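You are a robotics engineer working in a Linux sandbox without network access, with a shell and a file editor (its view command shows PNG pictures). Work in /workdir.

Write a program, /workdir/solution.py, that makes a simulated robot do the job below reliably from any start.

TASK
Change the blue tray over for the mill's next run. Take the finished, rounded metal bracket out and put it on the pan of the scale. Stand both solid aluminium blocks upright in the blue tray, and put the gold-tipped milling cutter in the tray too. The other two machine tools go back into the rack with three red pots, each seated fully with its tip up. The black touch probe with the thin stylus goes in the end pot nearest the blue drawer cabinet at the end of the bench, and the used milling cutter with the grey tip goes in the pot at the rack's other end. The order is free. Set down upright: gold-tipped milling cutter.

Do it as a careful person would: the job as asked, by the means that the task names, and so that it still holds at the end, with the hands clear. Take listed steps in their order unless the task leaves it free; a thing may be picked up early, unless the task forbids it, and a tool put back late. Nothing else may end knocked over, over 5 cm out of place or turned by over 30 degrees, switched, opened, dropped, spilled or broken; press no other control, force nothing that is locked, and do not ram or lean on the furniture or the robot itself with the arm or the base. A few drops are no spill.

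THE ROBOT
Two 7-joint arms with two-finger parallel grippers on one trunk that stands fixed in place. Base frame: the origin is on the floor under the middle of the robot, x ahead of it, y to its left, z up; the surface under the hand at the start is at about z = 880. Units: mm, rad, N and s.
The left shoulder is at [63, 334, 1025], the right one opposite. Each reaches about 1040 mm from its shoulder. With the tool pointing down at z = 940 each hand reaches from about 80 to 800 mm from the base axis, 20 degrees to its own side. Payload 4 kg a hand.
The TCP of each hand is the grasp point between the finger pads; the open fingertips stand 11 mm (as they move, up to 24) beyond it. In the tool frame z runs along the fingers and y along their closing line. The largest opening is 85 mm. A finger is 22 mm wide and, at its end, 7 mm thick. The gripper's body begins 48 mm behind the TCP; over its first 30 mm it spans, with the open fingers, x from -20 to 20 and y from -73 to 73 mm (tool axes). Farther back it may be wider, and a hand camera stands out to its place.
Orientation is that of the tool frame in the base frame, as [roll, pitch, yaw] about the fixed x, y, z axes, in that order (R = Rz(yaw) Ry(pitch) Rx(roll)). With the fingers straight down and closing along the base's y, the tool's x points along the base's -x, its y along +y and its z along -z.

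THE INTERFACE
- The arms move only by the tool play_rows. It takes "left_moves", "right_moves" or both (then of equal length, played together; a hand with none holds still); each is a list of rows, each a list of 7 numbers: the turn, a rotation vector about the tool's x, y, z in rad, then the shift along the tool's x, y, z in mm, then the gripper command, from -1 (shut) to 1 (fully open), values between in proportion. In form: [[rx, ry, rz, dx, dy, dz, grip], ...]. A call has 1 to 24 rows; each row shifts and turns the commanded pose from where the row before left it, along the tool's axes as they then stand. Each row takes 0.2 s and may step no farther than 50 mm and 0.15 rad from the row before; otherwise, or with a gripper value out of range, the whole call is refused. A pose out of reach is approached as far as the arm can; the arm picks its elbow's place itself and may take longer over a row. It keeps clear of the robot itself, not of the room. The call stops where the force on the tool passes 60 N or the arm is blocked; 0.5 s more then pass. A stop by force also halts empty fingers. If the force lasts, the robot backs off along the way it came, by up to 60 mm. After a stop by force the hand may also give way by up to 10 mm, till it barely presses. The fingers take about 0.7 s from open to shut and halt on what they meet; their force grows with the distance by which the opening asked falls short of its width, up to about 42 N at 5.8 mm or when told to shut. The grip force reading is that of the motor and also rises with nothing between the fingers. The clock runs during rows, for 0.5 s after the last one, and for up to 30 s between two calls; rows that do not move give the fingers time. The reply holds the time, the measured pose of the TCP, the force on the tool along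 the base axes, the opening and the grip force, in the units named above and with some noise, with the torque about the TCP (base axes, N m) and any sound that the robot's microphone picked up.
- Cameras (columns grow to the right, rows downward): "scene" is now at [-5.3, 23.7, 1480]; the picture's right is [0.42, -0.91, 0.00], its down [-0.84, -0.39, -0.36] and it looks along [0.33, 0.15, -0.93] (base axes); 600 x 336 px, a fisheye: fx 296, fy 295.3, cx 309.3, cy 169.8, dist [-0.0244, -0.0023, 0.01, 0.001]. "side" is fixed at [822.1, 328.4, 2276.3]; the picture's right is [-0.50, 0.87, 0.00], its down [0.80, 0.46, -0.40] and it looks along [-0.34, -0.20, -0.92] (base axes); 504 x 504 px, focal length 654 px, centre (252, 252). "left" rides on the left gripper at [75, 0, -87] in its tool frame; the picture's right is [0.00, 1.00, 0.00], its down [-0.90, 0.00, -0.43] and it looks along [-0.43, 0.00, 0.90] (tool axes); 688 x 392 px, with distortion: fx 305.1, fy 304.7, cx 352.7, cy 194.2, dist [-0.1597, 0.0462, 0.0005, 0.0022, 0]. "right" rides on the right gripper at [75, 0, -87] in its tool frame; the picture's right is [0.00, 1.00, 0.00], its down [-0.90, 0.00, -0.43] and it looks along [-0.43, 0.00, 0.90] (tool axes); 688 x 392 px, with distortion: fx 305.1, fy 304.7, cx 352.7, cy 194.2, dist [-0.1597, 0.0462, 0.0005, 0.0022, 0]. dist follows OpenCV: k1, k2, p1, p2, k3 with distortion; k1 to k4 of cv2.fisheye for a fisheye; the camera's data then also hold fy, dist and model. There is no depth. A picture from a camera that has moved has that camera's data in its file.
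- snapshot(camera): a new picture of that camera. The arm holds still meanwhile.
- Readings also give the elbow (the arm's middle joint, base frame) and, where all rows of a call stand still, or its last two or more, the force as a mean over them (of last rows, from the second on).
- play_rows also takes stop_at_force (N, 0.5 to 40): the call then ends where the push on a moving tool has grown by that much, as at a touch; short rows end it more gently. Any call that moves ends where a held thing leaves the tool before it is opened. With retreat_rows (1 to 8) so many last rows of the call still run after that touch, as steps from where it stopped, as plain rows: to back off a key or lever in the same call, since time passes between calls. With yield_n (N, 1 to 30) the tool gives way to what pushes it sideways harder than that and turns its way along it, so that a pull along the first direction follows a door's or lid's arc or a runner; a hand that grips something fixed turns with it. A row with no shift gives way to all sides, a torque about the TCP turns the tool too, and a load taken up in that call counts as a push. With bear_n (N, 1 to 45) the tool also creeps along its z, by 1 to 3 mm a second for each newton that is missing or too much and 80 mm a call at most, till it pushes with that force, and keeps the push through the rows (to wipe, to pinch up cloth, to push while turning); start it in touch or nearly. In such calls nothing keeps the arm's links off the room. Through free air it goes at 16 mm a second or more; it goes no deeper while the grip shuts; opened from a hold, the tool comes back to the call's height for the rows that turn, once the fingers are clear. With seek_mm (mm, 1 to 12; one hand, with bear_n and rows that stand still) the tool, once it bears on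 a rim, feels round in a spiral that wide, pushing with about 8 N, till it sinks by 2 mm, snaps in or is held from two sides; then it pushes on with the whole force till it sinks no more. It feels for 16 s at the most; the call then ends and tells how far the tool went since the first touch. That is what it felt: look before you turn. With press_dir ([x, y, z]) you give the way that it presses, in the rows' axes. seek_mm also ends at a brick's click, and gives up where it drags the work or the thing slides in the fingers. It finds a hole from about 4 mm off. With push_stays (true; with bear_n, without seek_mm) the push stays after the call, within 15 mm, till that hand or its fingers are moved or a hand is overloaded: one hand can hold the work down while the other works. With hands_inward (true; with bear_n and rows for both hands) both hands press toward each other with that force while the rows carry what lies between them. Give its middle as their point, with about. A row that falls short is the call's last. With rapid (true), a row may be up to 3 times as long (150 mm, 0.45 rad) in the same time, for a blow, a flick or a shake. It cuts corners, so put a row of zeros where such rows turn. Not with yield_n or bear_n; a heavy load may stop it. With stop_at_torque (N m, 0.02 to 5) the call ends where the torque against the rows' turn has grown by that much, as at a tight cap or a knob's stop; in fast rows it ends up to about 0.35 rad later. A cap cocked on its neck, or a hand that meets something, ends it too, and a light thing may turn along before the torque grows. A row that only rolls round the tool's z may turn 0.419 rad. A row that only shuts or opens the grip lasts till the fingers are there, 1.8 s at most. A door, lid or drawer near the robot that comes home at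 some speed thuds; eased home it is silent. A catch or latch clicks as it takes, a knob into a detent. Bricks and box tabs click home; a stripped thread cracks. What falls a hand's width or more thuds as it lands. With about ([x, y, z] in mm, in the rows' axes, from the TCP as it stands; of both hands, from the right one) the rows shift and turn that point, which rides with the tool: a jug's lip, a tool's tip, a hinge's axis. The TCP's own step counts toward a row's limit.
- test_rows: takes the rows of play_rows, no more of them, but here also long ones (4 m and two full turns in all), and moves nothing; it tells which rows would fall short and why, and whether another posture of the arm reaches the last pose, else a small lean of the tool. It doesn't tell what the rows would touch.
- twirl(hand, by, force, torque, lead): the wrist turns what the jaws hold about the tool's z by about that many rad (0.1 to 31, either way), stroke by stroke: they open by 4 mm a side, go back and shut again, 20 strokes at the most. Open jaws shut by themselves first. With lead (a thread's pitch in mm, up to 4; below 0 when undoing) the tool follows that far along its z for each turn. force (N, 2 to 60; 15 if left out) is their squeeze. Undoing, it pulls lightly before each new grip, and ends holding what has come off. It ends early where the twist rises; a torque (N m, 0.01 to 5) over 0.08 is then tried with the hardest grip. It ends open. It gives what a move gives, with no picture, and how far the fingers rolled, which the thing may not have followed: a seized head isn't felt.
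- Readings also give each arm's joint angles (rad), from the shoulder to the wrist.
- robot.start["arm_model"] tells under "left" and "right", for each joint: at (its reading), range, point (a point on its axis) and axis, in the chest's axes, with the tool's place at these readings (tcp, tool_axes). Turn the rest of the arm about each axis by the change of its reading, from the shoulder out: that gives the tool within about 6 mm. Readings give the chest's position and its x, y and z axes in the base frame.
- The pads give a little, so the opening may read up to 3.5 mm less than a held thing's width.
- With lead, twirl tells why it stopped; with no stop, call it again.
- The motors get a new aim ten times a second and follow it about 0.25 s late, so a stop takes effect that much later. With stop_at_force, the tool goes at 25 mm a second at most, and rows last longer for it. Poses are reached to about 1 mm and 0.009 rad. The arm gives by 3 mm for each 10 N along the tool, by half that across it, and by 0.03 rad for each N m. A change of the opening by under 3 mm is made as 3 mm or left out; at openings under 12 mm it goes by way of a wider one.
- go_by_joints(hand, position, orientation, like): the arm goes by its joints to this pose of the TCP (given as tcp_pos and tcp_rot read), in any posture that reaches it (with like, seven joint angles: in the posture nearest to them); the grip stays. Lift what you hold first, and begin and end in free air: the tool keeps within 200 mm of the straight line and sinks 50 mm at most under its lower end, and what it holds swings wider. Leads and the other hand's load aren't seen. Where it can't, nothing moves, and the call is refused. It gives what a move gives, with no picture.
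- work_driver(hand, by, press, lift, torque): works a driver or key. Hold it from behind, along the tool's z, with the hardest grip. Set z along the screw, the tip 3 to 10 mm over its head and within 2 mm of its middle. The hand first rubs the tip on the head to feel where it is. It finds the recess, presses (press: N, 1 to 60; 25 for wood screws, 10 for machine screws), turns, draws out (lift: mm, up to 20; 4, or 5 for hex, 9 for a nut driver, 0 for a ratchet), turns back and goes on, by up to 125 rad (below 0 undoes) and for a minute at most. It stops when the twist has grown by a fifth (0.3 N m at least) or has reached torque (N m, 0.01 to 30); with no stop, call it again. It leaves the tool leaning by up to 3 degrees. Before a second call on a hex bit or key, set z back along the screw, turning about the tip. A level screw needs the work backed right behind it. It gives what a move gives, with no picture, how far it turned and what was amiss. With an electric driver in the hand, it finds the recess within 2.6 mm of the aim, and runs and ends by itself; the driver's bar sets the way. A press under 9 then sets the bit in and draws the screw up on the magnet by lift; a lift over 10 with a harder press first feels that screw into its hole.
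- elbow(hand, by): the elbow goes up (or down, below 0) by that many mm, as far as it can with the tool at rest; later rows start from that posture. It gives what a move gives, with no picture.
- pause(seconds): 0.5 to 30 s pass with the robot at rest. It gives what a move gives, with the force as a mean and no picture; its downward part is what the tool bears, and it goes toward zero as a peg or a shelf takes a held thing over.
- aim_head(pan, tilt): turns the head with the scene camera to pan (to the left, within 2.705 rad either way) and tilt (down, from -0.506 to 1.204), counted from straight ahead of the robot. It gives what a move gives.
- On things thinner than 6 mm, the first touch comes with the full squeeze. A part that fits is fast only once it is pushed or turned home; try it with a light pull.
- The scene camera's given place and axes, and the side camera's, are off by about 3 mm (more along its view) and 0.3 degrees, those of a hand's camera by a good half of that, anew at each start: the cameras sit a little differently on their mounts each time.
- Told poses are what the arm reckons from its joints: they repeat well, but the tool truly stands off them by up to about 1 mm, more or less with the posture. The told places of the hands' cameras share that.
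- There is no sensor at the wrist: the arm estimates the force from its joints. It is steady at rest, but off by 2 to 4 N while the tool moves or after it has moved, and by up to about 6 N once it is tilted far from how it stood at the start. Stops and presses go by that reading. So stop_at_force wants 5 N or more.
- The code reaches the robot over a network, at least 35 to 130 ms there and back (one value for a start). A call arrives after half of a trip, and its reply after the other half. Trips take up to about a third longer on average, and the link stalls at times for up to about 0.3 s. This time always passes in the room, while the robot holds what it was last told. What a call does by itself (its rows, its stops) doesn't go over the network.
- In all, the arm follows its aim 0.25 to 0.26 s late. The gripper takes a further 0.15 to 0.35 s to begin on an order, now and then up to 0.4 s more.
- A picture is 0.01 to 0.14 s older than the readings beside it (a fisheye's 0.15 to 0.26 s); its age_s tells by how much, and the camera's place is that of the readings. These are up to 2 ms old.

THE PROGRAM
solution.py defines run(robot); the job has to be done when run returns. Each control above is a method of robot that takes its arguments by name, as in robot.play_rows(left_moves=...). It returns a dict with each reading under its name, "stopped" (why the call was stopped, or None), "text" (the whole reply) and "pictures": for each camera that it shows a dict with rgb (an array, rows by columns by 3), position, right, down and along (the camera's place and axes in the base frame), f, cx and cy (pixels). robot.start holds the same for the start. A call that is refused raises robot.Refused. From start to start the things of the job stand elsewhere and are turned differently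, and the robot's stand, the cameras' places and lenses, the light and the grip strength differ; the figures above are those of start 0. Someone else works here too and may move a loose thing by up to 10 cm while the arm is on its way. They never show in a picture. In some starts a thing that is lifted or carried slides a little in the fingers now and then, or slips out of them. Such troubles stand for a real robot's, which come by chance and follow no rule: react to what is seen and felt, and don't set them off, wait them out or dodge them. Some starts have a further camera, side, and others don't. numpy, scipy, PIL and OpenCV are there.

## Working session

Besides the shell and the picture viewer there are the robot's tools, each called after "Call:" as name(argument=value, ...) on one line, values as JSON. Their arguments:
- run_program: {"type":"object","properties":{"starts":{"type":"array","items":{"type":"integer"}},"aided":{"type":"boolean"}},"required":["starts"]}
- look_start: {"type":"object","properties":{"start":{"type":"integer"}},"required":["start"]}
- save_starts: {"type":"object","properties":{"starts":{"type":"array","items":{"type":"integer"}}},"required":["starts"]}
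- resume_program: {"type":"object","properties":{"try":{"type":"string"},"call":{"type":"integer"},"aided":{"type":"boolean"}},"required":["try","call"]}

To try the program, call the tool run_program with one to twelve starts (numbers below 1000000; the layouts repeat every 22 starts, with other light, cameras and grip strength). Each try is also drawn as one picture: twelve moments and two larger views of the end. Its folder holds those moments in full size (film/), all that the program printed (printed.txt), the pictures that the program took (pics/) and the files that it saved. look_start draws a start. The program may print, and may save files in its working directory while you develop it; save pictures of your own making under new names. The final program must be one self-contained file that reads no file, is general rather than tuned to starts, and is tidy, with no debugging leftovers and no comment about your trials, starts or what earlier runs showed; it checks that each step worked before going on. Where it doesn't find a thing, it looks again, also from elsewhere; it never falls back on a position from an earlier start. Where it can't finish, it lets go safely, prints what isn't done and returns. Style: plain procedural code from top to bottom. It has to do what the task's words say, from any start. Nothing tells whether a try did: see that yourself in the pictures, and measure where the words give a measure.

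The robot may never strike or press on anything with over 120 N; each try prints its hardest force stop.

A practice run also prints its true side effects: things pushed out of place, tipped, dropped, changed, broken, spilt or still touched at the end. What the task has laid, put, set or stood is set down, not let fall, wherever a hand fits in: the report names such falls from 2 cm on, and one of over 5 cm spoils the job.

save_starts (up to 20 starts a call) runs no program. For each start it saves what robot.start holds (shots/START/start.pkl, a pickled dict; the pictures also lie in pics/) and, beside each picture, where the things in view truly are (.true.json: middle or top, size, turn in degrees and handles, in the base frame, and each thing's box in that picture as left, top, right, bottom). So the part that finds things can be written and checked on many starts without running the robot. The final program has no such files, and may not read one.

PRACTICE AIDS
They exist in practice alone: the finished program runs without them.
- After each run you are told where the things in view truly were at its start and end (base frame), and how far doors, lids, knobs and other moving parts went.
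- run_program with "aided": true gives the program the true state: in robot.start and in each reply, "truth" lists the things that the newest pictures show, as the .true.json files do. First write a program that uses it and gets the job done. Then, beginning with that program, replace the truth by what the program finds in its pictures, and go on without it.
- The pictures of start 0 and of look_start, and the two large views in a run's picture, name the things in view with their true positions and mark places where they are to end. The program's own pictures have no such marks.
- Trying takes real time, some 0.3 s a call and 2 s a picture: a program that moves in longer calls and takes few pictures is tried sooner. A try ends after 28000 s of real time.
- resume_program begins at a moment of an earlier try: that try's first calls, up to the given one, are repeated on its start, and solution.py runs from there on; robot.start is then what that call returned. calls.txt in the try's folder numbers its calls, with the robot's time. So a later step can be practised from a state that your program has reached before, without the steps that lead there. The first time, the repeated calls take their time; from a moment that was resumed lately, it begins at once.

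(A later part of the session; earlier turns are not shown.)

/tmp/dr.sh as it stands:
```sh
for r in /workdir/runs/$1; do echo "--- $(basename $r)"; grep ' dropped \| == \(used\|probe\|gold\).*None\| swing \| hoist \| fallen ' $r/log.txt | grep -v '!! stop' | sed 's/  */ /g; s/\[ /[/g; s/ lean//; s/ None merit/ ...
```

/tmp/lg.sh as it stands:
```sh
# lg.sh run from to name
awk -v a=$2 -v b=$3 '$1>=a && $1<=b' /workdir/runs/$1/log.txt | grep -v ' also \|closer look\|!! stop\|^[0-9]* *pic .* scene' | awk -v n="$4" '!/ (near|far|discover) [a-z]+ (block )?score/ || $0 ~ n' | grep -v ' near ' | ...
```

```bash
cd /workdir/dev; cat p4_move.py p3c_find.py
```

```text
# ---------------------------------------------------------------- moving

def command(robot, control, **arguments):
    """Call one of the robot's controls and keep its readings. Gives the reason if it was stopped or refused."""
    try:
        now.update(getattr(robot, control)(**arguments))
    except robot.Refused as refusal:
        print("A call was refused:", refusal)
        now["stopped"] = "refused"
    return now["stopped"]


def pose_of(hand):
    return np.array(now[hand + "_tcp_pos"], float), Rotation.from_euler("xyz", now[hand + "_tcp_rot"]).as_matrix()


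def posture_of(hand):
    return np.array(now[hand + "_joint angles"], float)


def glide(robot, hand, place, tool=None, step=30.0, **stops):
    """Go straight to the pose, or through a series of them, easing in and out. Gives the reason if it was stopped."""
    start, axes = pose_of(hand)
    places = np.vstack([start, place])
    tools = Rotation.from_matrix(np.vstack([axes[None], np.reshape(axes if tool is None else tool, (-1, 3, 3))]))
    shifts, turns = np.linalg.norm(np.diff(places, axis=0), axis=1), (tools[:-1].inv() * tools[1:]).magnitude()
    due = np.r_[0, np.maximum(shifts / step, turns / 0.12).cumsum() + 1e-6 * np.arange(1, len(places))]
    calls = int(np.ceil(due[-1] / 22))
    count = int(np.ceil(due[-1] / calls)) + (0 if stops or due[-1] < 1.5 else 2)
    weights = np.minimum(np.minimum(np.arange(1, count + 1), np.arange(count, 0, -1)), 1 if stops else 3)
    times = np.r_[0, np.tile(weights, calls).cumsum()] / (calls * weights.sum()) * due[-1]
    places, tools = np.transpose([np.interp(times, due, column) for column in places.T]), Slerp(due, tools)(times)
    back = tools[:-1].inv()
    rows = np.c_[(back * tools[1:]).as_rotvec(), back.apply(np.diff(places, axis=0)), [grip_order[hand]] * len(back)]
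    for some in np.split(rows, calls):
        if command(robot, "play_rows", **{hand + "_moves": some.tolist()}, **stops):
            return now["stopped"]
    return None


def set_opening(robot, hand, opening):
    order = float(np.clip(opening / 42.5 - 1, -1, 1))
    if order != grip_order[hand]:
        grip_order[hand] = order
        command(robot, "play_rows", **{hand + "_moves": [[0, 0, 0, 0, 0, 0, order]] * 3})


def go_by_joints(robot, hand, end, solids):
    """Take the empty hand to the posture on a clear path, in pieces short enough to stay near a straight line."""
    arm = arms[hand]
    path = plan_joint_path(arm, posture_of(hand), end, solids)
    if path is None:
        return False
    for a, b in zip(path, path[1:]):
        pieces = int(np.ceil(np.abs(b - a)[:6].max() / 0.7))
        postures = np.linspace(a, b, max(pieces, 1) + 1)[1:]
        for posture, place, tool in zip(postures, *frames(arm, postures)[2:]):
            if command(robot, "go_by_joints", hand=hand, position=place.tolist(), like=posture.tolist(),
                       orientation=Rotation.from_matrix(tool).as_euler("xyz").tolist()):
                return False
    return True


def rest_posture(hand):
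    side = 1 if hand == "left" else -1
    return postures_for(arms[hand], np.array([[110.0, side * 600, 1230]]), hand_axes(side * 1.4)[None], (0,))[1][0]


def park(robot):
    """Take each hand to its side of the robot, out of the head camera's view of the bench."""
    for hand in HANDS:
        if np.abs(posture_of(hand) - rest_posture(hand)).max() > 0.1:
            go_by_joints(robot, hand, rest_posture(hand), obstacles(hand))


# ---------------------------------------------------------------- finding things

def look(robot, camera):
    command(robot, "snapshot", camera=camera)
    record(camera)  # DEV
    return make_view(camera, now["pictures"][camera])


def discover(view, name):
    """Search the whole bench for the thing, and enter it in the world if it is there."""
    (middle, reach), yaw, turn = WORKSPACE, 0.0, 0.6 if name == "scale" else np.pi / 2
    if name in ORDER and {"scale", "tray", "rack"} <= set(world):
        hosts = np.array([world[host]["xy"] for host in ("scale", "tray", "rack")])
        low, high = hosts.min(0) - [80, 330], hosts.max(0) + [380, 180]
        middle, reach = (low + high) / 2, (high - low) / 2
    if name == "bracket":
        if name in world or "tray" not in world:
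            return False
        middle, reach, turn = world["tray"]["xy"], STRAY, np.pi
    if name == "rack":
        if "cabinet" not in landmarks:
            return False
        yaw = np.arctan2(*(middle - landmarks["cabinet"])[::-1])
    fit = search(view, name, middle, reach, yaw, turn, avoid=[] if view["close"] else ruled_out[name])
    note('discover', name, fit)  # DEV
    if believed(fit):
        world[name] = fit
    return believed(fit)


def relocate(view, name, reach=STRAY):
    """Bring the entry of a known thing up to date. False if the picture does not bear it out."""
    known = world[name]
    if name in TOOLS and not sits(known) and not view["close"]:
        return True
    near = far = search_round(view, name, 10, 0.06)
    if reach and (view["close"] or not believed(near, -0.08)):
        far = search_round(view, name, reach, np.pi if name == "bracket" and not view["close"] else 0.8)
    note('near', name, near); far is near or note('far', name, far)  # DEV
    if believed(far) and far["score"] > near["score"] + (0.03 if view["close"] else 0.12):
        world[name] = far
    elif not believed(near, 0.07 if reach else 0.12):
        return not view["close"] and known["close"] and near["share"] < 0.35
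    elif view["close"] or np.linalg.norm(near["xy"] - known["xy"]) > (25 if name == "bracket" else 14):
        world[name] = near
    return True


def look_closely(robot, hand, name, reach=STRAY):
    """Measure the thing with a hand's camera, and the tray too if that shows well."""
    view = look(robot, hand)
    if "tray" in world and name != "tray":
        tray = search_round(view, "tray", 10, 0.06)
        if believed(tray) and tray["share"] > 0.6:
            note('also', 'tray', tray)  # DEV
            world["tray"] = tray
    found = relocate(view, name, reach)
    world[name] = dict(world[name], doubted=not found)
    return found


def look_at_load(robot, hand, name):
    """Measure by a held tool's body how it has slid in the fingers, and then by its tip how it has tilted."""
    view, (ahead, aside, _) = look(robot, hand), turn_z(world[name]["yaw"]).T
    blockers, neck = blockers_of(view, name), BODY_LOOKS[name][0, 2]
    shifts = np.c_[[1.5 * ahead, 1.5 * aside, 2 * UP], np.zeros((3, 3))]
    groups = [world[name]["pose"] + grid(range(-7, 5), range(-2, 3), (z, z + 1)) @ shifts for z in range(-12, 3, 2)]
    body = best_fit(dict(view, looks=BODY_LOOKS), name, groups, shifts, blockers, 1.5, 3)
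    note('load', name, body)  # DEV
    if body["score"] > 0.3:
        leans = np.array([[*-neck * ahead, 0, 1, 0], [*neck * aside, 0, 0, 1]])
        poses = body["pose"] + 0.008 * grid(range(-20, 21), range(-4, 5)) @ leans
        tip = best_fit(dict(view, looks=TIP_LOOKS), name, [poses], 0.008 * leans, blockers, 0.4, 1)
        note('tip', name, tip)  # DEV
        tilt = tip["pose"][4] - body["pose"][4] if tip["score"] > 0.3 else 0.0
        world[name] = make_thing(name, *(body["pose"] + tilt * leans[0]))


def look_at_swing(robot, hand, name, gripped_at):
    """Measure how far a tool that was lifted by its neck has swung upright about the fingers' closing line."""
    view, (place, tool), pose = look(robot, hand), pose_of(hand), world[name]["pose"]
    angles = np.arange(-0.5, 1.0, 0.04)
    swings = Rotation.from_rotvec(np.outer(max(pose[4] - HANGING_TILT, 0) + angles, tool[:, 1]))
    turned = swings * Rotation.from_matrix(axes_of(pose))
    poses = np.c_[place + swings.apply(pose[:3] - gripped_at), turned.as_euler("ZYX")]
    shifts = np.c_[2 * tool.T, np.zeros((3, 3))]
    groups = [swung + grid(range(-4, 5), range(-1, 2), range(-4, 5)) @ shifts for swung in poses]
    fit = best_fit(dict(view, looks=SWUNG_LOOKS), name, groups, shifts, blockers_of(view, name), 2, 6)
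    note('!! swing', name, fit)  # DEV
    world[name] = make_thing(name, *(fit["pose"] if fit["score"] > 0.25 else poses[np.abs(angles).argmin()]))


def hover_over(robot, xy):
    """Take a hand to where its camera looks down on that place. Gives the hand, or None if neither gets there."""
    for hand in HANDS if xy[1] > 0 else HANDS[::-1]:
        arm, solids = arms[hand], obstacles(hand)
        heading = np.arctan2(*(xy - arm["shoulder"][:2])[::-1])
        tools = np.array([hand_axes(heading + turn, lean) for lean in (0.44, 0.1, 0.8, 1.1) for turn in (0, -0.8, 0.8)])
        numbers, postures = postures_for(arm, np.r_[xy, BENCH + 60] - tools @ FOCUS, tools, (0, -0.4, 0.4))
        if len(postures):
            room = np.minimum(clearance(arm, postures, solids), 1000 * (1 - strain(arm, postures, 0.0)))
            pick = np.argmax(np.minimum(room, 45) - numbers - 3 * np.abs(postures[:, [2, 4]]).sum(1))
            if room[pick] > 20 and go_by_joints(robot, hand, postures[pick], solids):
                return hand
    return None


def find_scale(robot):
    """Find the one tall thing near the arms before they move."""
    fits = []
    for pan in (0.6, -0.6, 0.9, 0.2):
        command(robot, "aim_head", pan=pan, tilt=0.9)
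        fits.append(search(look(robot, "scene"), "scale", *WORKSPACE, 0.0, 0.6))
        note('first', 'scale', fits[-1])  # DEV
        if believed(fits[-1]):
            break
    world["scale"] = max(fits, key=lambda fit: fit["score"])


def find_cabinet(robot):
    """Turn each parked hand outward and look for the cabinet's blue beyond the bench's ends."""
    spots = np.mgrid[-200:1400:15, 1200:2400:15, BENCH:BENCH + 1].reshape(3, -1).T
    for bend in (1.25, 0.95, 1.5):
        sightings = []
        for hand, side in zip(HANDS, (1, -1)):
            if go_by_joints(robot, hand, rest_posture(hand) - bend * np.eye(7)[5], obstacles(hand)):
                view, beyond = look(robot, hand), spots * [1, side, 1]
                column, row = (part[None].astype(np.float32) for part in project(view, beyond))
                blue = cv2.remap(view["maps"][0], column, row, cv2.INTER_NEAREST)[0, :, STEEL_BLUE]
                sightings.append(beyond[blue > 0, :2])
        sightings.sort(key=len)
        log('cabinet', [(len(s), s.mean(0) if len(s) else 0) for s in sightings])  # DEV
        if sightings and len(sightings[-1]) > 100 + 2 * sum(map(len, sightings[:-1])):
            landmarks["cabinet"] = sightings[-1].mean(0)
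            return


def needs_closer_look(name):
    """Whether the entry is in doubt, or rests on the head's camera and is faint, counts as done or is the tray."""
    thing = world[name]
    if thing.get("doubted") or thing["close"] or name in FIXTURES:
        return thing.get("doubted")
    return name == "tray" or is_home(name) or not believed(thing, -0.04)


def find_dropped(robot, name, places):
    """Look down on the places for a tool that stands, lies or leans there, till one fits clearly."""
    fits = []
    for xy in places:
        hand = not any(believed(fit, -0.14) for fit in fits) and hover_over(robot, xy)
        if hand:
            view = look(robot, hand)
            found = [search(view, name, xy, 70, 0.0, np.pi, rests) for rests in (FALLEN, COCKED)]
            for fit in found: note('!! fallen', name, fit)  # DEV
            fits += [fit for fit in found if believed(fit) and fit["share"] > 0.5]
            park(robot)
    if fits:
        world[name] = max(fits, key=surplus)


def find_missing(robot):
    """Go over the bench with the hands' cameras for things that are not in the world."""
    for xy in LOOKOUTS:
        missing = [name for name in NAMES if name not in world and name not in given_up]
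        missing and log('   !! missing', missing)  # DEV
        hand = missing and hover_over(robot, xy)
        if hand:
            view = look(robot, hand)
            for name in missing:
                discover(view, name)
            park(robot)
    given_up.update(set(NAMES) - set(world))


def survey(robot, earlier_view=None, earlier_world=()):
    """Bring the world up to date with the head's camera, and with a hand's for whatever that leaves in doubt."""
    park(robot)
    view = look(robot, "scene")
    for name in NAMES:
        if name not in world:
            discover(view, name)
        elif not relocate(view, name) and name not in FIXTURES:
            world[name] = dict(world[name], doubted=True)
    for name in [name for name in NAMES if name in world and needs_closer_look(name)]:
        log('   closer look', name)  # DEV
        hand = hover_over(robot, middle_of(world[name]))
        if hand and not look_closely(robot, hand, name):
            ruled_out[name].append(world.pop(name)["xy"])
        park(robot)
    for name in TOOLS:
        if name in earlier_world and name not in world:
            places = changed_places(earlier_view, view, [*earlier_world.values(), *world.values()])
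            around = ruled_out[name][-1] + STRAY * np.vstack([[0, 0], spokes(6)[:, :2]])
            find_dropped(robot, name, [*places, middle_of(earlier_world[name]), *around])
    find_missing(robot)
    return view, dict(world)
```

```bash
cd /workdir/dev; cat p5_job.py p9_dev.py p8_drop.py
```

```text
def margin_of_move(hand, place, tool, name):
    (start, axes), thing = pose_of(hand), world[name]
    turn = Rotation.from_matrix(tool @ axes.T).as_rotvec()
    return sweep(arms[hand], posture_of(hand)[None], start[None], axes[None], place - start, turn, 6,
                 obstacles(hand, name), room_for_fingers(thing), solids_of([thing]))[1][0]


def move_load(robot, hand, name, poses, **how):
    """Bring the held thing to a pose, or through several, and keep its entry up to date. True if it got there."""
    place, tool = pose_of(hand)
    offset, axes = (world[name]["pose"][:3] - place) @ tool, tool.T @ axes_of(world[name]["pose"])
    tools = axes_of(poses) @ axes.T
    stopped = glide(robot, hand, poses[..., :3] - tools @ offset, tools, **how)
    place, tool = pose_of(hand)
    world[name] = make_thing(world[name]["kind"], *(place + tool @ offset),
                             *Rotation.from_matrix(tool @ axes).as_euler("ZYX"))
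    st(hand, 'move')  # DEV
    holds(hand, name) or log('   !! lost', name, world[name]['pose'])  # DEV
    return not stopped and holds(hand, name)


def holds(hand, name):
    return abs(now[hand + "_gripper_width"] - WIDTH[kind_of(name)]) < 6 and now[hand + "_grip_force"] > 8


# ---------------------------------------------------------------- the steps of a transfer

def shift_between(before, after):
    return np.linalg.norm(skin(before) - skin(after), axis=1).max()


def fingers_round(robot, hand, name, place, tool):
    """Go the last stretch to the thing, minding any touch, and see that it is still there."""
    aimed = world[name]
    set_opening(robot, hand, 85 if stands(aimed) else 53)
    touched = glide(robot, hand, place, tool, step=5, stop_at_force=10) or glide(robot, hand, place, tool)
    st(hand, 'down')  # DEV
    if not stands(aimed):
        return np.linalg.norm((pose_of(hand)[0] - aimed["pose"][:3]) @ axes_of(aimed["pose"])[:, :2]) < 16
    seen = not touched and look_closely(robot, hand, name, reach=0)
    return seen and shift_between(aimed, world[name]) < (5 if name in TOOLS else 9)


def reach_for(robot, plan):
    """Bring the open fingers round the thing, after measuring it from close by."""
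    name, hand, planned = plan["name"], plan["hand"], world[plan["name"]]
    if not go_by_joints(robot, hand, plan["start"], obstacles(hand)):
        return False
    for _ in range(3 if stands(planned) else 1):
        if not look_closely(robot, hand, name) or shift_between(planned, world[name]) > 25:
            return False
        place, tool = (part[plan["grip"]] for part in grips_on(world[name])[:2])
        above = place - STANDOFF * tool[:, 2]
        if glide(robot, hand, above, tool) or margin_of_move(hand, place, tool, name) < (0 if stands(planned) else -4):
            return False
        if fingers_round(robot, hand, name, place, tool):
            return True
        glide(robot, hand, above, tool, step=15)
        set_opening(robot, hand, 85)
    return False


def plan_carry(hand, name, goals):
    place, tool = pose_of(hand)
    best = best_carry(arms[hand], posture_of(hand)[None], place[None], tool[None], np.zeros(1), world[name], goals,
                      obstacles(hand, name), least=0)
    return best["route"] if best else None


def carry(robot, hand, name, route):
    """Lift the thing and take it along the route till it hangs over the goal."""
    return move_load(robot, hand, name, route[1], step=15) and move_load(robot, hand, name, route[2:-1])


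def lower_by_touch(robot, hand, name, end):
    """Lower the thing till something bears it. Gives how far it then is above the pose where it is to end."""
    for _ in range(3):
        before = world[name]["z"]
        move_load(robot, hand, name, at_height(end, end[2] - 25), step=2.5, stop_at_force=7)
        if world[name]["z"] < end[2] + 3 or before - world[name]["z"] < 2 or not holds(hand, name):
            break
    return world[name]["z"] - end[2]


def feel_for_pot(robot, hand, name):
    """Let the tool, which bears on the rim of its pot, find the hole."""
    place, tool = pose_of(hand)
    command(robot, "play_rows", **{hand + "_moves": [[0, 0, 0, 0, 0, 0, grip_order[hand]]] * 3},
            bear_n=10, seek_mm=6, press_dir=(-UP @ tool).tolist())
    st(hand, 'seek')  # DEV
    pose = world[name]["pose"]
    world[name] = make_thing(world[name]["kind"], *(pose[:3] + pose_of(hand)[0] - place), *pose[3:])


def set_down(robot, hand, name, end):
    """Set down the thing, which hangs over its goal. Where it meets something too soon it is lifted again."""
    into_pot, hanging = end[2] == POT_FLOOR, world[name]["z"]
    if name in TOOLS:
        across = pose_of(hand)[1][:, 1]
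        end = np.r_[end[:3], np.arctan2(across[0], -across[1]), 0, 0]
        world[name] = make_thing(name, *world[name]["pose"][:3], end[3])
    near = at_height(end, min(hanging, (POT_RIM if into_pot else end[2]) + 20))
    for attempt in range(3):
        if name in TOOLS and pose_of(hand)[1][2, 0] > -0.1:
            look_at_load(robot, hand, name)
        for _ in range(2):
            move_load(robot, hand, name, near, step=5, stop_at_force=15)
            if not holds(hand, name):
                return False
        short = lower_by_touch(robot, hand, name, end)
        if short > 20 and into_pot and attempt and holds(hand, name):
            feel_for_pot(robot, hand, name)
            short = lower_by_touch(robot, hand, name, np.r_[world[name]["xy"], end[2:]])
        if short < (10 if into_pot else 40) or not holds(hand, name):
            return holds(hand, name)
        move_load(robot, hand, name, np.r_[world[name]["xy"], hanging, end[3:]], step=10)
    return False


def deliver(robot, hand, name, route):
    """Carry the thing along the route and set it down at the end, following the tray if that has been moved."""
    for _ in range(3):
        if route is None or not carry(robot, hand, name, route):
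            return False
        if route[-1, 2] == TRAY_FLOOR:
            before = world["tray"]
            relocate(look(robot, "scene"), "tray")
            if world["tray"] is not before:
                log('   !! tray moved')  # DEV
                route = plan_carry(hand, name, home_goals(name))
                continue
        return set_down(robot, hand, name, route[-1])
    return False


def put_aside(robot, hand, name, more_goals=()):
    """Stand the held thing on the open bench; failing that, lower it where it is."""
    route = plan_carry(hand, name, [*bench_goals(name), *more_goals])
    if not deliver(robot, hand, name, route) and holds(hand, name):
        lower_by_touch(robot, hand, name, at_height(world[name]["pose"], BENCH))


def let_go(robot, hand, name):
    """Open the fingers, draw the hand back along them, and see where the thing is."""
    set_opening(robot, hand, WIDTH[world[name]["kind"]] + (RELEASE if stands(world[name]) else 11))
    st(hand, 'open')  # DEV
    place, tool = pose_of(hand)
    glide(robot, hand, place - STANDOFF * tool[:, 2], step=20)
    set_opening(robot, hand, 85)
    if stands(world[name]):
        world[name] = stood(world[name])
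    look_closely(robot, hand, name)


def transfer(robot, plan):
    """Move one thing as planned. What cannot be delivered is put aside, or back where it was."""
    name, hand, end = plan["name"], plan["hand"], plan["route"][-1].copy()
    host, home_level, _ = HOMES[kind_of(name)]
    before = world[host]
    if end[2] == POT_FLOOR:
        if not (go_by_joints(robot, hand, plan["end"], obstacles(hand)) and look_closely(robot, hand, host)):
            return
    if not reach_for(robot, plan):
        return
    if end[2] == home_level:
        end[:2] = spot_on(world[host], *local_to(before, end))
    set_opening(robot, hand, 0)
    st(hand, 'shut')  # DEV
    start, route = world[name], plan_carry(hand, name, [make_goal(make_thing(kind_of(name), *end), 2 * np.pi, 0)])
    if route is not None and holds(hand, name) and not deliver(robot, hand, name, route) and holds(hand, name):
        put_aside(robot, hand, name, [make_goal(start, 2 * np.pi, 30)])
    let_go(robot, hand, name)


def stand_up(robot, plan):
    """Lift a fallen tool by its neck, so that it swings nearly upright, and stand it on the bench."""
    name, hand = plan["name"], plan["hand"]
    if not reach_for(robot, plan):
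        return
    set_opening(robot, hand, 0)
    st(hand, 'shut')  # DEV
    place, here = pose_of(hand)[0], make_thing(name, *middle_of(world[name]), BENCH)
    around = solids_of([thing for other, thing in world.items() if other != name])
    room = support_at(here["xy"]) == BENCH and distance(skin(here), around).min() > 12
    if holds(hand, name):
        glide(robot, hand, place + HOIST * UP, step=10)
        st(hand, 'hoist')  # DEV
    if holds(hand, name):
        look_at_swing(robot, hand, name, place)
        put_aside(robot, hand, name, [make_goal(here, np.pi / 6, 0)] if room else [])
    let_go(robot, hand, name)


def drag_clear(robot, plan):
    """Take a fallen tool by its shank and draw it over the bench to where the hand can get at its neck."""
    name, hand = plan["name"], plan["hand"]
    if not reach_for(robot, plan):
        return
    set_opening(robot, hand, 0)
    st(hand, 'shut')  # DEV
    if holds(hand, name):
        move_load(robot, hand, name, world[name]["pose"] + plan["route"][1] - plan["route"][0], step=5, stop_at_force=25)
    let_go(robot, hand, name)


def next_transfer():
    """Fallen tools come first. The gold cutter, which is in the hand's way in the tray, and what keeps failing wait."""
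    left = [name for name in ORDER if name in world and not is_home(name)]
    ranks = {name: attempts[name] // 5 - (not stands(world[name])) for name in left}
    if "gold" in left and stands(world["gold"]) and {"bracket", *BLOCKS} & set(left):
        ranks["gold"] += 1
    plans = (choose_transfer([name for name in left if ranks[name] == rank]) for rank in sorted(set(ranks.values())))
    return next(filter(None, plans), None)


def run(robot):
    now.update(robot.start)
    arms.update({hand: make_arm(robot.start, hand) for hand in HANDS})
    find_scale(robot)
    park(robot)
    find_cabinet(robot)
    command(robot, "aim_head", pan=0.1, tilt=0.9)
    park(robot)
    discover(look(robot, "scene"), "scale")
    seen = survey(robot)
    for _ in range(MOST_TRANSFERS):
        plan = next_transfer()
        if not plan:
            break
        log_plan(plan)  # DEV
        name, before = plan["name"], world[plan["name"]]
        attempts[name] += 1
        (transfer if stands(before) else stand_up if plan["route"][1, 2] > before["z"] + 50 else drag_clear)(robot, plan)
        seen = survey(robot, *seen)
        if name in world and np.linalg.norm(world[name]["xy"] - before["xy"]) < 20:
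            setbacks[plan["hand"]].append(frames(arms[plan["hand"]], plan["start"][None])[2][0])
    left = [name for name in ORDER if not is_home(name)]
    print("Not done: " + ", ".join(left) if left else "The tray is changed over.")


job = run
def run(robot):
    t0 = time.time()
    try: job(robot)
    finally:
        print('sim %.0f s, real %.0f s, %d pictures' % (now['time'], time.time() - t0, len(DATA)), ' '.join(l.split()[2][:2] + l.split()[3 + (l.split()[3] == 'block')][0] for l in LOG if ' == ' in l))
        pickle.dump(DATA, open('data.pkl', 'wb')); open('log.txt', 'w').write('\n'.join(LOG))


true_carry, dropped, true_stand_up, standing = carry, [], stand_up, []
def stand_up(robot, plan):
    standing.append(1); true_stand_up(robot, plan); standing.pop()
def carry(robot, hand, name, route):
    if name not in TOOLS or dropped.count(name) > 0 or standing: return true_carry(robot, hand, name, route)
    dropped.append(name)
    rng = np.random.default_rng(int(abs(world['tray']['xy'].sum()) * 100) + len(dropped))
    move_load(robot, hand, name, route[1], step=15)
    u = rng.uniform()
    k = rng.integers(3, 6) if u < .45 else rng.integers(6, 22) if u < .8 else 21
    p = route[2:k + 1].copy(); d = (route[k] - route[k - 1])[:3]; d = d / np.linalg.norm(d) * (10 if .45 < u < .8 else 0)
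    p[-1, 4:] += rng.normal(size=2) * (0.13 if u < .45 else 0.04); p[-1, :3] -= 2 * d
    if u >= .8: p[-1, :2] += rng.normal(size=2) * 5
    if not move_load(robot, hand, name, p): return False
    grip_order[hand] = 0.15
    command(robot, "play_rows", **{hand + '_moves': [[0, 0, 0, *(d @ pose_of(hand)[1]).tolist(), 0.15]] * 3})
    world[name] = make_thing(name, *(world[name]['pose'] + np.r_[3 * d, 0, 0, 0]))
    command(robot, "snapshot", camera='scene')
    t = tool_truth(name)
    log('   dropped', name, p[-1, :3], t and (t['centre'], t.get('tilt', 0)))
    return False
def tool_truth(name):
    return next((t for t in now['truth'] if name in TOOLS and t['name'].startswith({'used': 'used', 'probe': 'touch', 'gold': 'gold'}[name])), None)
def note(what, name, fit):
    if fit['score'] == -1: return log('    ', what, name, 'nothing')
    t = tool_truth(name)
    log('    ', what.replace('!! ', ''), name, 'score %.2f share %.2f' % (fit['score'], fit['share']), fit['pose'], *(['err', (fit['pose'][:3] + axes_of(fit['pose'])[:, 2] * t['size'][2] / 2 - t['centre']).round(), '%.2f' % (tilt_of(fit) - np.radians(t.get('tilt', 0)))] if t else []))
```

```bash
cd /workdir; sed -i "s/ == \\\\(used\\\\|probe\\\\|gold\\\\).\*None/ == \\\\(used\\\\|probe\\\\|gold\\\\) [a-z]* \\\\(neck\\\\|shank\\\\)/" /tmp/dr.sh; cat /tmp/dr.sh | head -c 300; echo; sh /tmp/dr.sh '023_start411'; sh /tmp/dr.sh '023_start409'; sh /tmp/dr.sh '023_start415'; ls runs/023_start411
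```

```text
for r in /workdir/runs/$1; do echo "--- $(basename $r)"; grep ' dropped \| == \(used\|probe\|gold\) [a-z]* \(neck\|shank\)\| swing \| hoist \| fallen ' $r/log.txt | grep -v '!! stop' | sed 's/  */ /g; s/\[ /[/g; s/ lean//; s/ None merit//; s/score //; s/share //; s/stopped in row.*/STOP/' | awk '$2=
--- 023_start411
303 dropped used [605.61 -6.44 960. ] ([604.0, -6.0, 951.0], 0)
421 dropped probe [262.28 -263.16 960. ] ([91.0, -212.0, 789.0], 128)
481=pr 600 dropped gold [476.75 -149.06 960. ] ([473.0, -148.0, 955.0], 0)
--- 023_start409
385 fallen used 0.51 1.00 [-0. 1. -0.] -0.02
385 fallen used 0.36 1.00 [-58. -4. 51.] -1.56
408=ur 447 hoist w 41.2 35.7
447 swing used 0.19 1.15 0.09] [-4. -7. 12.] 0.61
604 fallen used 0.39 1.00 [-0. 1. 1.] -0.06
604 fallen used 0.44 1.00 [39. 3. 29.] -1.71
640 fallen used 0.40 1.00 [1. 1. -0.] -0.02
640 fallen used 0.41 1.00 [30. 1. 53.] -1.62
677 fallen used 0.31 1.00 [95. -65. 45.] -1.67
719 fallen used 0.43 1.00 [147. 170. 38.] -1.36
760 fallen used 0.38 0.99 [-80. 169. 65.] -1.46
791 fallen used 0.36 1.00 [-17. -11. 58.] -1.54
828 fallen used 0.34 1.00 [-18. -29. 44.] -1.37
860 fallen used 0.33 0.99 [24. -32. 83.] -1.49
885=ur 969 fallen used 0.43 1.00 [1. -0. 1.] -0.00
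969 fallen used 0.41 1.00 [11. -38. 39.] -1.53
1004 fallen used 0.35 1.00 [-10. 8. 32.] -1.44
1037 fallen used 0.40 1.00 [1. 0. 1.] -0.01
1037 fallen used 0.35 1.00 [-1. -5. 46.] -1.36
1068 fallen used 0.45 1.00 [1. -0. 1.] -0.01
1068 fallen used 0.42 1.00 [-4. -46. 49.] -1.52
1092=ur 1119 hoist w 41.2 36.4
1119 swing used 0.27 -0.22 -0.39] [-7. 17. -3.] 0.08
1186 fallen used 0.48 1.00 [0. -1. 6.] -0.07
1186 fallen used 0.42 1.00 [10. -14. 2.] -0.79
1214=ur 1243 hoist w 42.0 37.3
1243 swing used 0.47 0.57 -0. [-0. 2. -2.] -0.01
1278=ur 1317=ur 1347 hoist w 42.4 36.8
1347 swing used 0.33 0.41 0. [-0. -0. -3.] -0.01
1431 dropped probe [293.31 -364.78 1004. ] ([122.0, -279.0, 765.0], 102)
1558 fallen probe 0.34 1.00 [177. -99. 258.] -1.48
1621 fallen probe 0.32 1.00 [191. -55. 244.] -1.78
1654 fallen probe 0.33 1.00 [155. -51. 249.] -1.64
1682 fallen probe 0.34 1.00 [78. -84. 205.] -1.40
1702 fallen probe 0.33 1.00 [158. -128. 246.] -1.57
1729 fallen probe 0.34 0.99 [173. -116. 189.] -1.33
1729 fallen probe 0.35 1.00 [196. -130. 227.] -1.29
1906 dropped gold [326.41 -249.8 960. ] ([400.0, -260.0, 911.0], 92)
1959 fallen gold 0.36 1.00 [0. -1. 1.] -0.04
1959 fallen gold 0.36 1.00 [19. -4. 23.] -1.35
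2018 fallen gold 0.33 0.59 [-54. 8. -12.] -0.07
2048 fallen gold 0.37 0.97 [-0. 1. 0.] -0.03
2048 fallen gold 0.35 1.00 [4. -7. 45.] -1.27
2081 fallen gold 0.38 1.00 [0. 1. 0.] -0.03
2081 fallen gold 0.37 1.00 [23. -7. 49.] -1.15
2256 fallen gold 0.37 1.00 [11. -26. 76.] -1.21
2280=gr 2308 hoist w 41.2 36.7
2308 swing gold 0.21 -0.19 0.01] [24. -3. 4.] 0.12
--- 023_start415
311 dropped used [534.85 -41.32 960. ] ([432.0, -61.0, 927.0], 71)
360 fallen used 0.47 1.00 [1. 1. 3.] 0.00
360 fallen used 0.38 1.00 [6. 2. 8.] -1.06
382=ur 420=ul 456=ur 494=ur 535=ul 574=ul 614=ul 644 hoist w 42.5 34.2
644 swing used 0.31 0.69 0.22] [-0. 1. 4.] 0.04
737 dropped probe [478.4 -278.6 946. ] ([469.0, -416.0, 914.0], 87)
795 fallen probe 0.39 1.00 [2. 1. 1.] -0.03
1051 fallen probe 0.44 0.99 [-223. 149. 45.] -1.07
1051 fallen probe 0.42 1.00 [-213. 144. 81.] -1.33
1079 fallen probe 0.33 1.00 [-16. -9. 47.] -1.14
1102 fallen probe 0.38 1.00 [2. 1. 2.] -0.05
1123=pr 1150 hoist w 41.0 32.3
1150 swing probe 0.41 0.09 -0. [3. -3. 1.] -0.10
1301 dropped gold [426.86 -52.32 960. ] ([516.0, -68.0, 927.0], 70)
1354 fallen gold 0.46 1.00 [-1. 1. 4.] -0.01
1374=gr 1400 hoist w 41.8 34.2
1400 swing gold 0.33 -0.07 -0.31] [15. -4. 15.] 0.04
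calls.txt
data.pkl
film
film.png
log.txt
pics
printed.txt
solution.py
```

View /workdir/runs/023_start415/film.png

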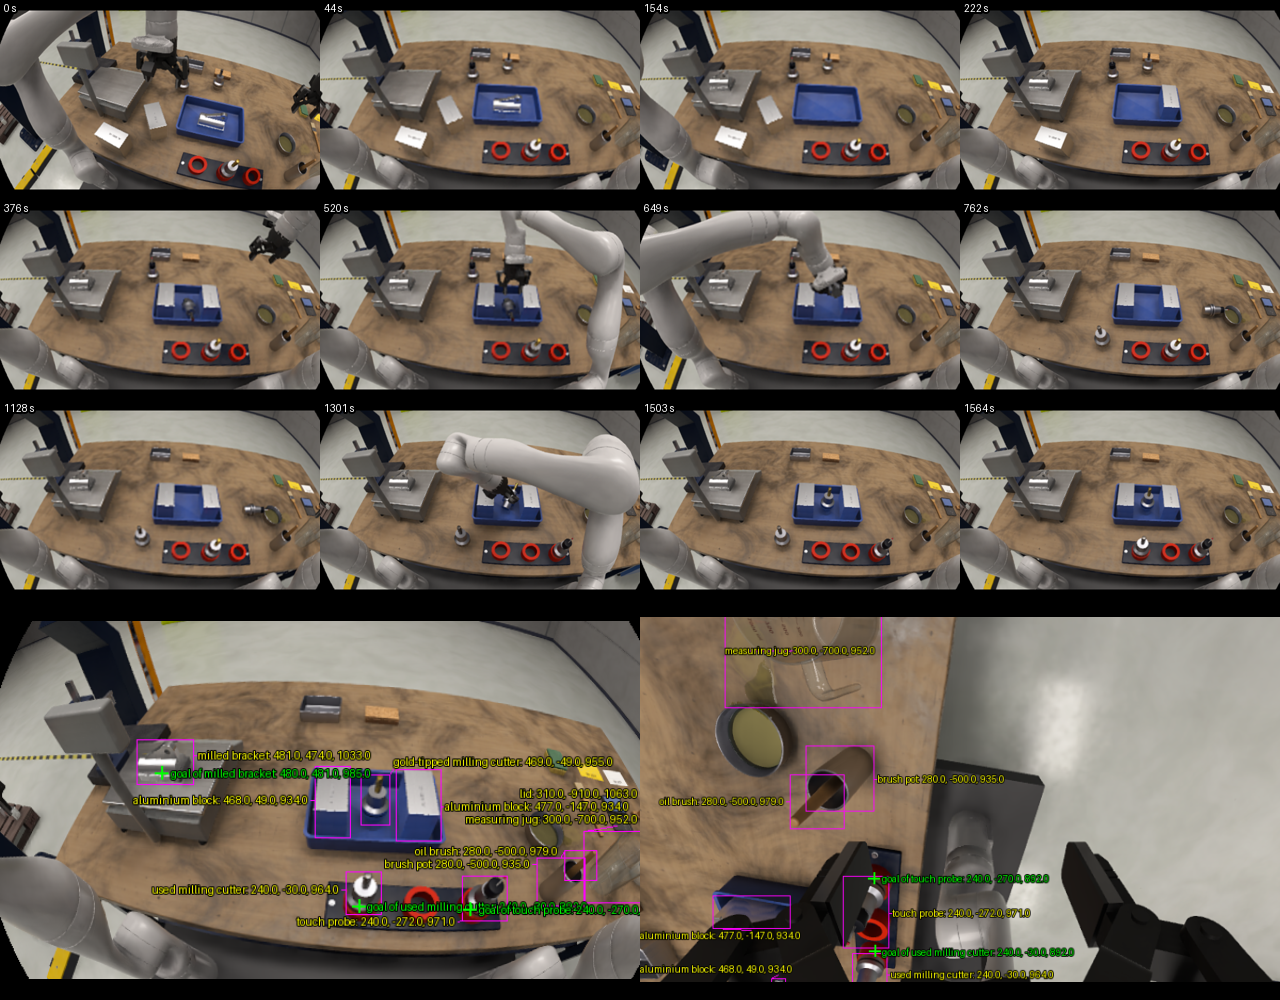

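```bash
cd /workdir; sh /tmp/lg.sh 023_start415 730 1200 probe | head -90; echo; sh /tmp/lg.sh 023_start411 470 700 probe | head -60
```

```text
730 move [649.7 140.9 1031.6] F [2.4, 1.0, -8.5] w 43.2 33.5 
736 move [478.4 -278.7 1031.2] F [-1.5, -0.9, -8.3] w 43.2 34.3 
737 dropped probe [478.4 -278.6 946. ] ([469.0, -416.0, 914.0], 87)
739 open [447.7 -281.2 1031. ] F [-0.6, 0.0, -0.4] w 64.4 0.0 
743 pic 47 right look_closely probe
743 far probe score 0.24 share 1.00 [462.9 -355.44 915.38 -1.96 -0.37 0.21] err [-11. 92. 73.] -1.10
762 far probe score 0.13 share 0.97 [367.11 -179.98 880. -1.96 0. 0. ] err [-102. 236. 44.] -1.52
771 pic 49 right look_closely probe
771 far probe score 0.24 share 1.00 [449.88 -364.87 922.06 -1.96 -0.24 0.02] err [-14. 69. 84.] -1.28
795 pic 50 right find_dropped probe
795 fallen probe score 0.39 share 1.00 [467.05 -337.73 908.69 -1.52 1.49 -0. ] err [2. 1. 1.] -0.03
795 fallen probe score 0.28 share 1.00 [480.64 -399.63 887.38 0. -0.1 0.13] err [4. 7. 50.] -1.36
830 pic 51 right find_dropped probe
830 fallen probe score 0.20 share 0.93 [471.11 -536.66 900.77 1.78 1.13 0. ] err [-13. -52. 20.] -0.39
830 fallen probe score 0.21 share 1.00 [417.89 -504. 866.6 0. -0.26 0.04] err [-71. -91. 28.] -1.25
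857 pic 52 left find_dropped probe
857 fallen probe score 0.13 share 0.56 [592.18 98.77 899.44 -2.92 1.01 0. ] err [59. 500. 27.] -0.51
857 fallen probe score 0.17 share 0.97 [543.23 109.09 924.6 0. 0.15 0.29] err [85. 503. 84.] -1.19
889 pic 53 left find_dropped probe
889 fallen probe score 0.08 share 0.84 [676.87 91.69 905.09 -3.08 1.39 0. ] err [131. 503. 5.] -0.13
889 fallen probe score 0.12 share 1.00 [690.21 156.94 895.06 0. -0.14 -0.01] err [210. 573. 58.] -1.38
919 pic 54 right find_dropped probe
919 fallen probe score 0.16 share 0.83 [423.6 -308.65 887.54 1.6 1.38 0. ] err [-47. 184. -12.] -0.14
919 fallen probe score 0.24 share 1.00 [474.71 -368.08 899.45 0. -0.17 -0.21] err [-7. 64. 61.] -1.25
950 pic 55 right find_dropped probe
950 fallen probe score 0.15 share 0.82 [529.2 -307.77 905.15 1.69 1.39 0. ] err [51. 184. 5.] -0.13
950 fallen probe score 0.26 share 1.00 [483.47 -363.45 914.01 0. 0.17 -0.21] err [28. 69. 75.] -1.25
984 pic 56 right find_dropped probe
984 fallen probe score 0.24 share 0.42 [609.24 -147.95 931.17 -3.12 1.64 0. ] err [62. 266. 12.] 0.12
984 fallen probe score 0.12 share 1.00 [544.02 -177.04 934.01 0. -0.04 -0.09] err [72. 246. 98.] -1.42
1018 pic 57 right find_dropped probe
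1018 fallen probe score 0.19 share 1.00 [341.05 -196.15 933.16 2.1 1.5 0. ] err [-167. 287. 25.] -0.02
1018 fallen probe score 0.21 share 0.96 [331.44 -117.56 932.13 0. -0.34 -0.02] err [-163. 300. 92.] -1.18
1051 pic 58 right find_dropped probe
1051 fallen probe score 0.44 share 0.99 [219.16 -245.5 888.73 0. 0.36 0.27] err [-223. 149. 45.] -1.07
1051 fallen probe score 0.42 share 1.00 [241.73 -269.87 918.48 0. 0.18 0.03] err [-213. 144. 81.] -1.33
1079 pic 59 right find_dropped probe
1079 fallen probe score 0.19 share 1.00 [388.36 -367.18 902.41 2.76 1.32 -0. ] err [-151. 77. 8.] -0.20
1079 fallen probe score 0.33 share 1.00 [467.47 -450.53 888.79 0. -0.19 -0.33] err [-16. -9. 47.] -1.14
1102 pic 60 right find_dropped probe
1102 fallen probe score 0.38 share 1.00 [466.96 -337.91 908.22 -1.52 1.47 -0. ] err [2. 1. 2.] -0.05
1102 fallen probe score 0.28 share 1.00 [495.2 -411.58 892.74 0. -0.13 -0.01] err [16. 5. 56.] -1.38
1123 == probe right neck [0, 0, 0] [0. 0. 110. 0.] merit 54
1133 pic 61 right look_closely probe
1133 far probe score 0.58 share 1.00 [467.62 -337.1 909.47 -1.52 1.51 -0. ] err [3. 1. 0.] -0.01
1144 down [472.5 -420.8 917.4] F [-0.3, 1.2, 0.5] w 53.3 0.0 
1147 shut [471.8 -421.2 918.2] F [-2.5, 2.0, 4.0] w 41.8 34.5 
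1150 hoist [471.3 -420.8 1027.9] F [-0.7, 1.8, -7.8] w 41.0 32.3 
1150 pic 62 right look_at_swing probe
1150 swing probe score 0.41 share 0.51 [471.98 -406.24 945.97 -1.51 0.09 -0. ] err [3. -3. 1.] -0.10
1153 move [471.3 -420.9 1029.6] F [-0.9, 2.8, -7.0] w 41.0 32.9 
1154 move [469.7 -414.3 1031.8] F [-0.3, 0.7, -8.1] w 41.0 32.6 
1154 pic 63 right look_at_load probe
1154 load probe score 0.44 share 0.61 [471.84 -404.82 946.29 -1.57 0. 0. ] err [3. -1. -2.] -0.10
1154 tip probe nothing
1157 move [468.4 -416.7 984.3] F [-0.6, 0.9, -9.3] w 41.0 32.4 
1158 move [469.3 -416. 985.3] F [1.4, 2.6, -8.4] w 41.0 33.0 
1160 move [469.4 -416.2 965.1] F [1.6, 1.3, -7.1] w 41.0 33.1 STOP11 the force on the tool 
1162 open [469.5 -416. 965.3] F [0.7, 1.2, -0.2] w 64.4 0.0 
1166 pic 64 right look_closely probe
1166 far probe score 0.66 share 1.00 [471.54 -396.46 880. -1.58 0. -0. ] err [3. 2. 0.] 0.00
1177 == probe right lean 0.62 [379.1 -293.7 946. 243. -269.6 893. 0.5] merit 19
1194 pic 66 right look_closely rack

481 == probe right shank [6, 0, 0] [0. 0. 110. 0.] merit 41
498 pic 39 right look_closely probe
498 far probe score 0.52 share 0.82 [227.25 -272.79 872.26 0.31 0.46 0.07] err [211. -101. 177.] -1.32
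510 == probe right lean 0.62 [235.8 -270.5 956.1 243.4 -268.9 893. 0. ] merit 10
528 pic 41 right look_closely rack
534 pic 42 right look_closely probe
534 far probe score 0.40 share 0.68 [206.59 -271.69 858.55 0.22 0.54 -0. ] err [194. -97. 161.] -1.24
563 == gold right lean 0.0 [353.8 -150.3 960. 469.8 -150.6 884. 0. ] merit 3
584 pic 44 right look_closely gold
592 down [243. -151.5 991.7] F [1.0, -0.6, 0.9] w 84.7 0.0 
592 pic 45 right look_closely gold
594 shut [242. -152. 991.9] F [-6.5, 1.2, 2.0] w 41.6 33.7 
596 move [242.6 -152.2 1059.5] F [-0.7, 0.6, -9.0] w 41.6 33.8 
599 move [472.9 -156.2 1058.8] F [0.3, -1.3, -10.6] w 41.6 33.6 
600 dropped gold [476.75 -149.06 960. ] ([473.0, -148.0, 955.0], 0)
602 open [473.1 -155.8 1058.7] F [1.9, -0.3, -1.0] w 64.0 0.1 
606 pic 46 right look_closely gold
```

```bash
cd /workdir/dev; cat > final.sh <<'EOF'
cd /workdir/dev; cat p1_head.py p2_plan.py p2b_choose.py p3a_looks.py p3b_see.py p4_move.py p3c_find.py p5_job.py | grep -v '# DEV$' | cat -s > /tmp/final_raw.py
python3 - <<'PY'
import re
src = ''.join(open('/workdir/dev/' + f + '.py').read() for f in 'p1_head p2_plan p2b_choose p3a_looks p3b_see p4_move p3c_find p5_job'.split())
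src = ''.join(l for l in src.splitlines(True) if not l.rstrip().endswith('# DEV'))
src = re.sub(r'\n{4,}', '\n\n\n', src).rstrip() + '\n'
open('/workdir/solution.py', 'w').write(src)
PY
python3 -m py_compile ../solution.py; python3 /tmp/lint.py /workdir/solution.py
EOF
sed -i '1d' final.sh; sed -i '1i cd /workdir/dev' final.sh
cat > /tmp/lint.py <<'EOF'
import ast, sys, builtins, symtable
src = open(sys.argv[1]).read(); tree = ast.parse(src)
for i, l in enumerate(src.splitlines(), 1):
    if len(l) > 120: print('long', i, len(l), l.strip()[:70])
    if l != l.rstrip(): print('trailing', i)
top = {}
for n in tree.body:
    if isinstance(n, ast.FunctionDef): top[n.name] = n.lineno
    elif isinstance(n, ast.Assign):
        for t in n.targets:
            for x in ast.walk(t):
                if isinstance(x, ast.Name): top[x.id] = n.lineno
    elif isinstance(n, (ast.Import, ast.ImportFrom)):
        for a in n.names: top[a.asname or a.name] = n.lineno
loads = {x.id for x in ast.walk(tree) if isinstance(x, ast.Name) and isinstance(x.ctx, ast.Load)}
print('unused top', [k for k in top if k not in loads and k != 'run'])
def walk(t):
    for s in t.get_symbols():
        if s.is_global() and s.is_referenced() and s.get_name() not in top and not hasattr(builtins, s.get_name()): print('undefined', t.get_name(), s.get_name())
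    for c in t.get_children(): walk(c)
walk(symtable.symtable(src, 'x', 'exec'))
for f in tree.body:
    if isinstance(f, ast.FunctionDef):
        st = {x.id for x in ast.walk(f) if isinstance(x, ast.Name) and isinstance(x.ctx, ast.Store)} | {a.arg for a in f.args.args}
        ld = {x.id for x in ast.walk(f) if isinstance(x, ast.Name) and isinstance(x.ctx, ast.Load)}
        if st - ld - {'_'}: print('unused local', f.name, st - ld - {'_'})
        if st & set(top): print('shadow', f.name, st & set(top))
        later = [n for n in ld - st if n in top and top[n] > f.lineno]
        if later: print('uses later', f.name, later)
print(len(src.splitlines()), 'lines')
EOF
sh final.sh
```

```text
long 437 123 1 if aloft else 3, solids, min(WIDTH[thing["kind"]] + RELEASE * (leg >
long 453 121 wrists = np.einsum("rwij,gj->grwi", turns[:, 2::7], levers - arm["leng
long 689 121 for host, half, floor in (("scale", PAN_HALF, PAN), ("tray", TRAY_HALF
long 929 121 return dict(make_thing(kind, *pose), score=by_map.sum(), edges=by_map[
long 974 122 """The best fit of the thing within reach of the middle, turned by up 
long 999 122 fit = best_fit(dict(view, looks=looks), kind, groups, steps[[0, 1, 2, 
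long 1498 121 move_load(robot, hand, name, world[name]["pose"] + plan["route"][1] - 
long 1528 121 (transfer if stands(before) else stand_up if plan["route"][1, 2] > bef
unused top []
undefined top x
undefined top u
undefined top v
undefined top camera
undefined top name
undefined top hand
undefined top kind
undefined top parts
uses later clutter_beside ['skin']
uses later make_arm ['frames']
shadow routes_to {'curve'}
uses later drags_of ['nudged']
shadow plan_transfer {'carry'}
uses later obstacles ['posture_of']
uses later sits ['support_at']
uses later bench_goals ['support_at']
shadow marks {'look'}
shadow sheet {'look'}
shadow ring {'look'}
uses later colour_cast ['project']
uses later blockers_of ['pose_of', 'posture_of']
uses later search_round ['surplus']
uses later move_load ['holds']
1533 lines
```

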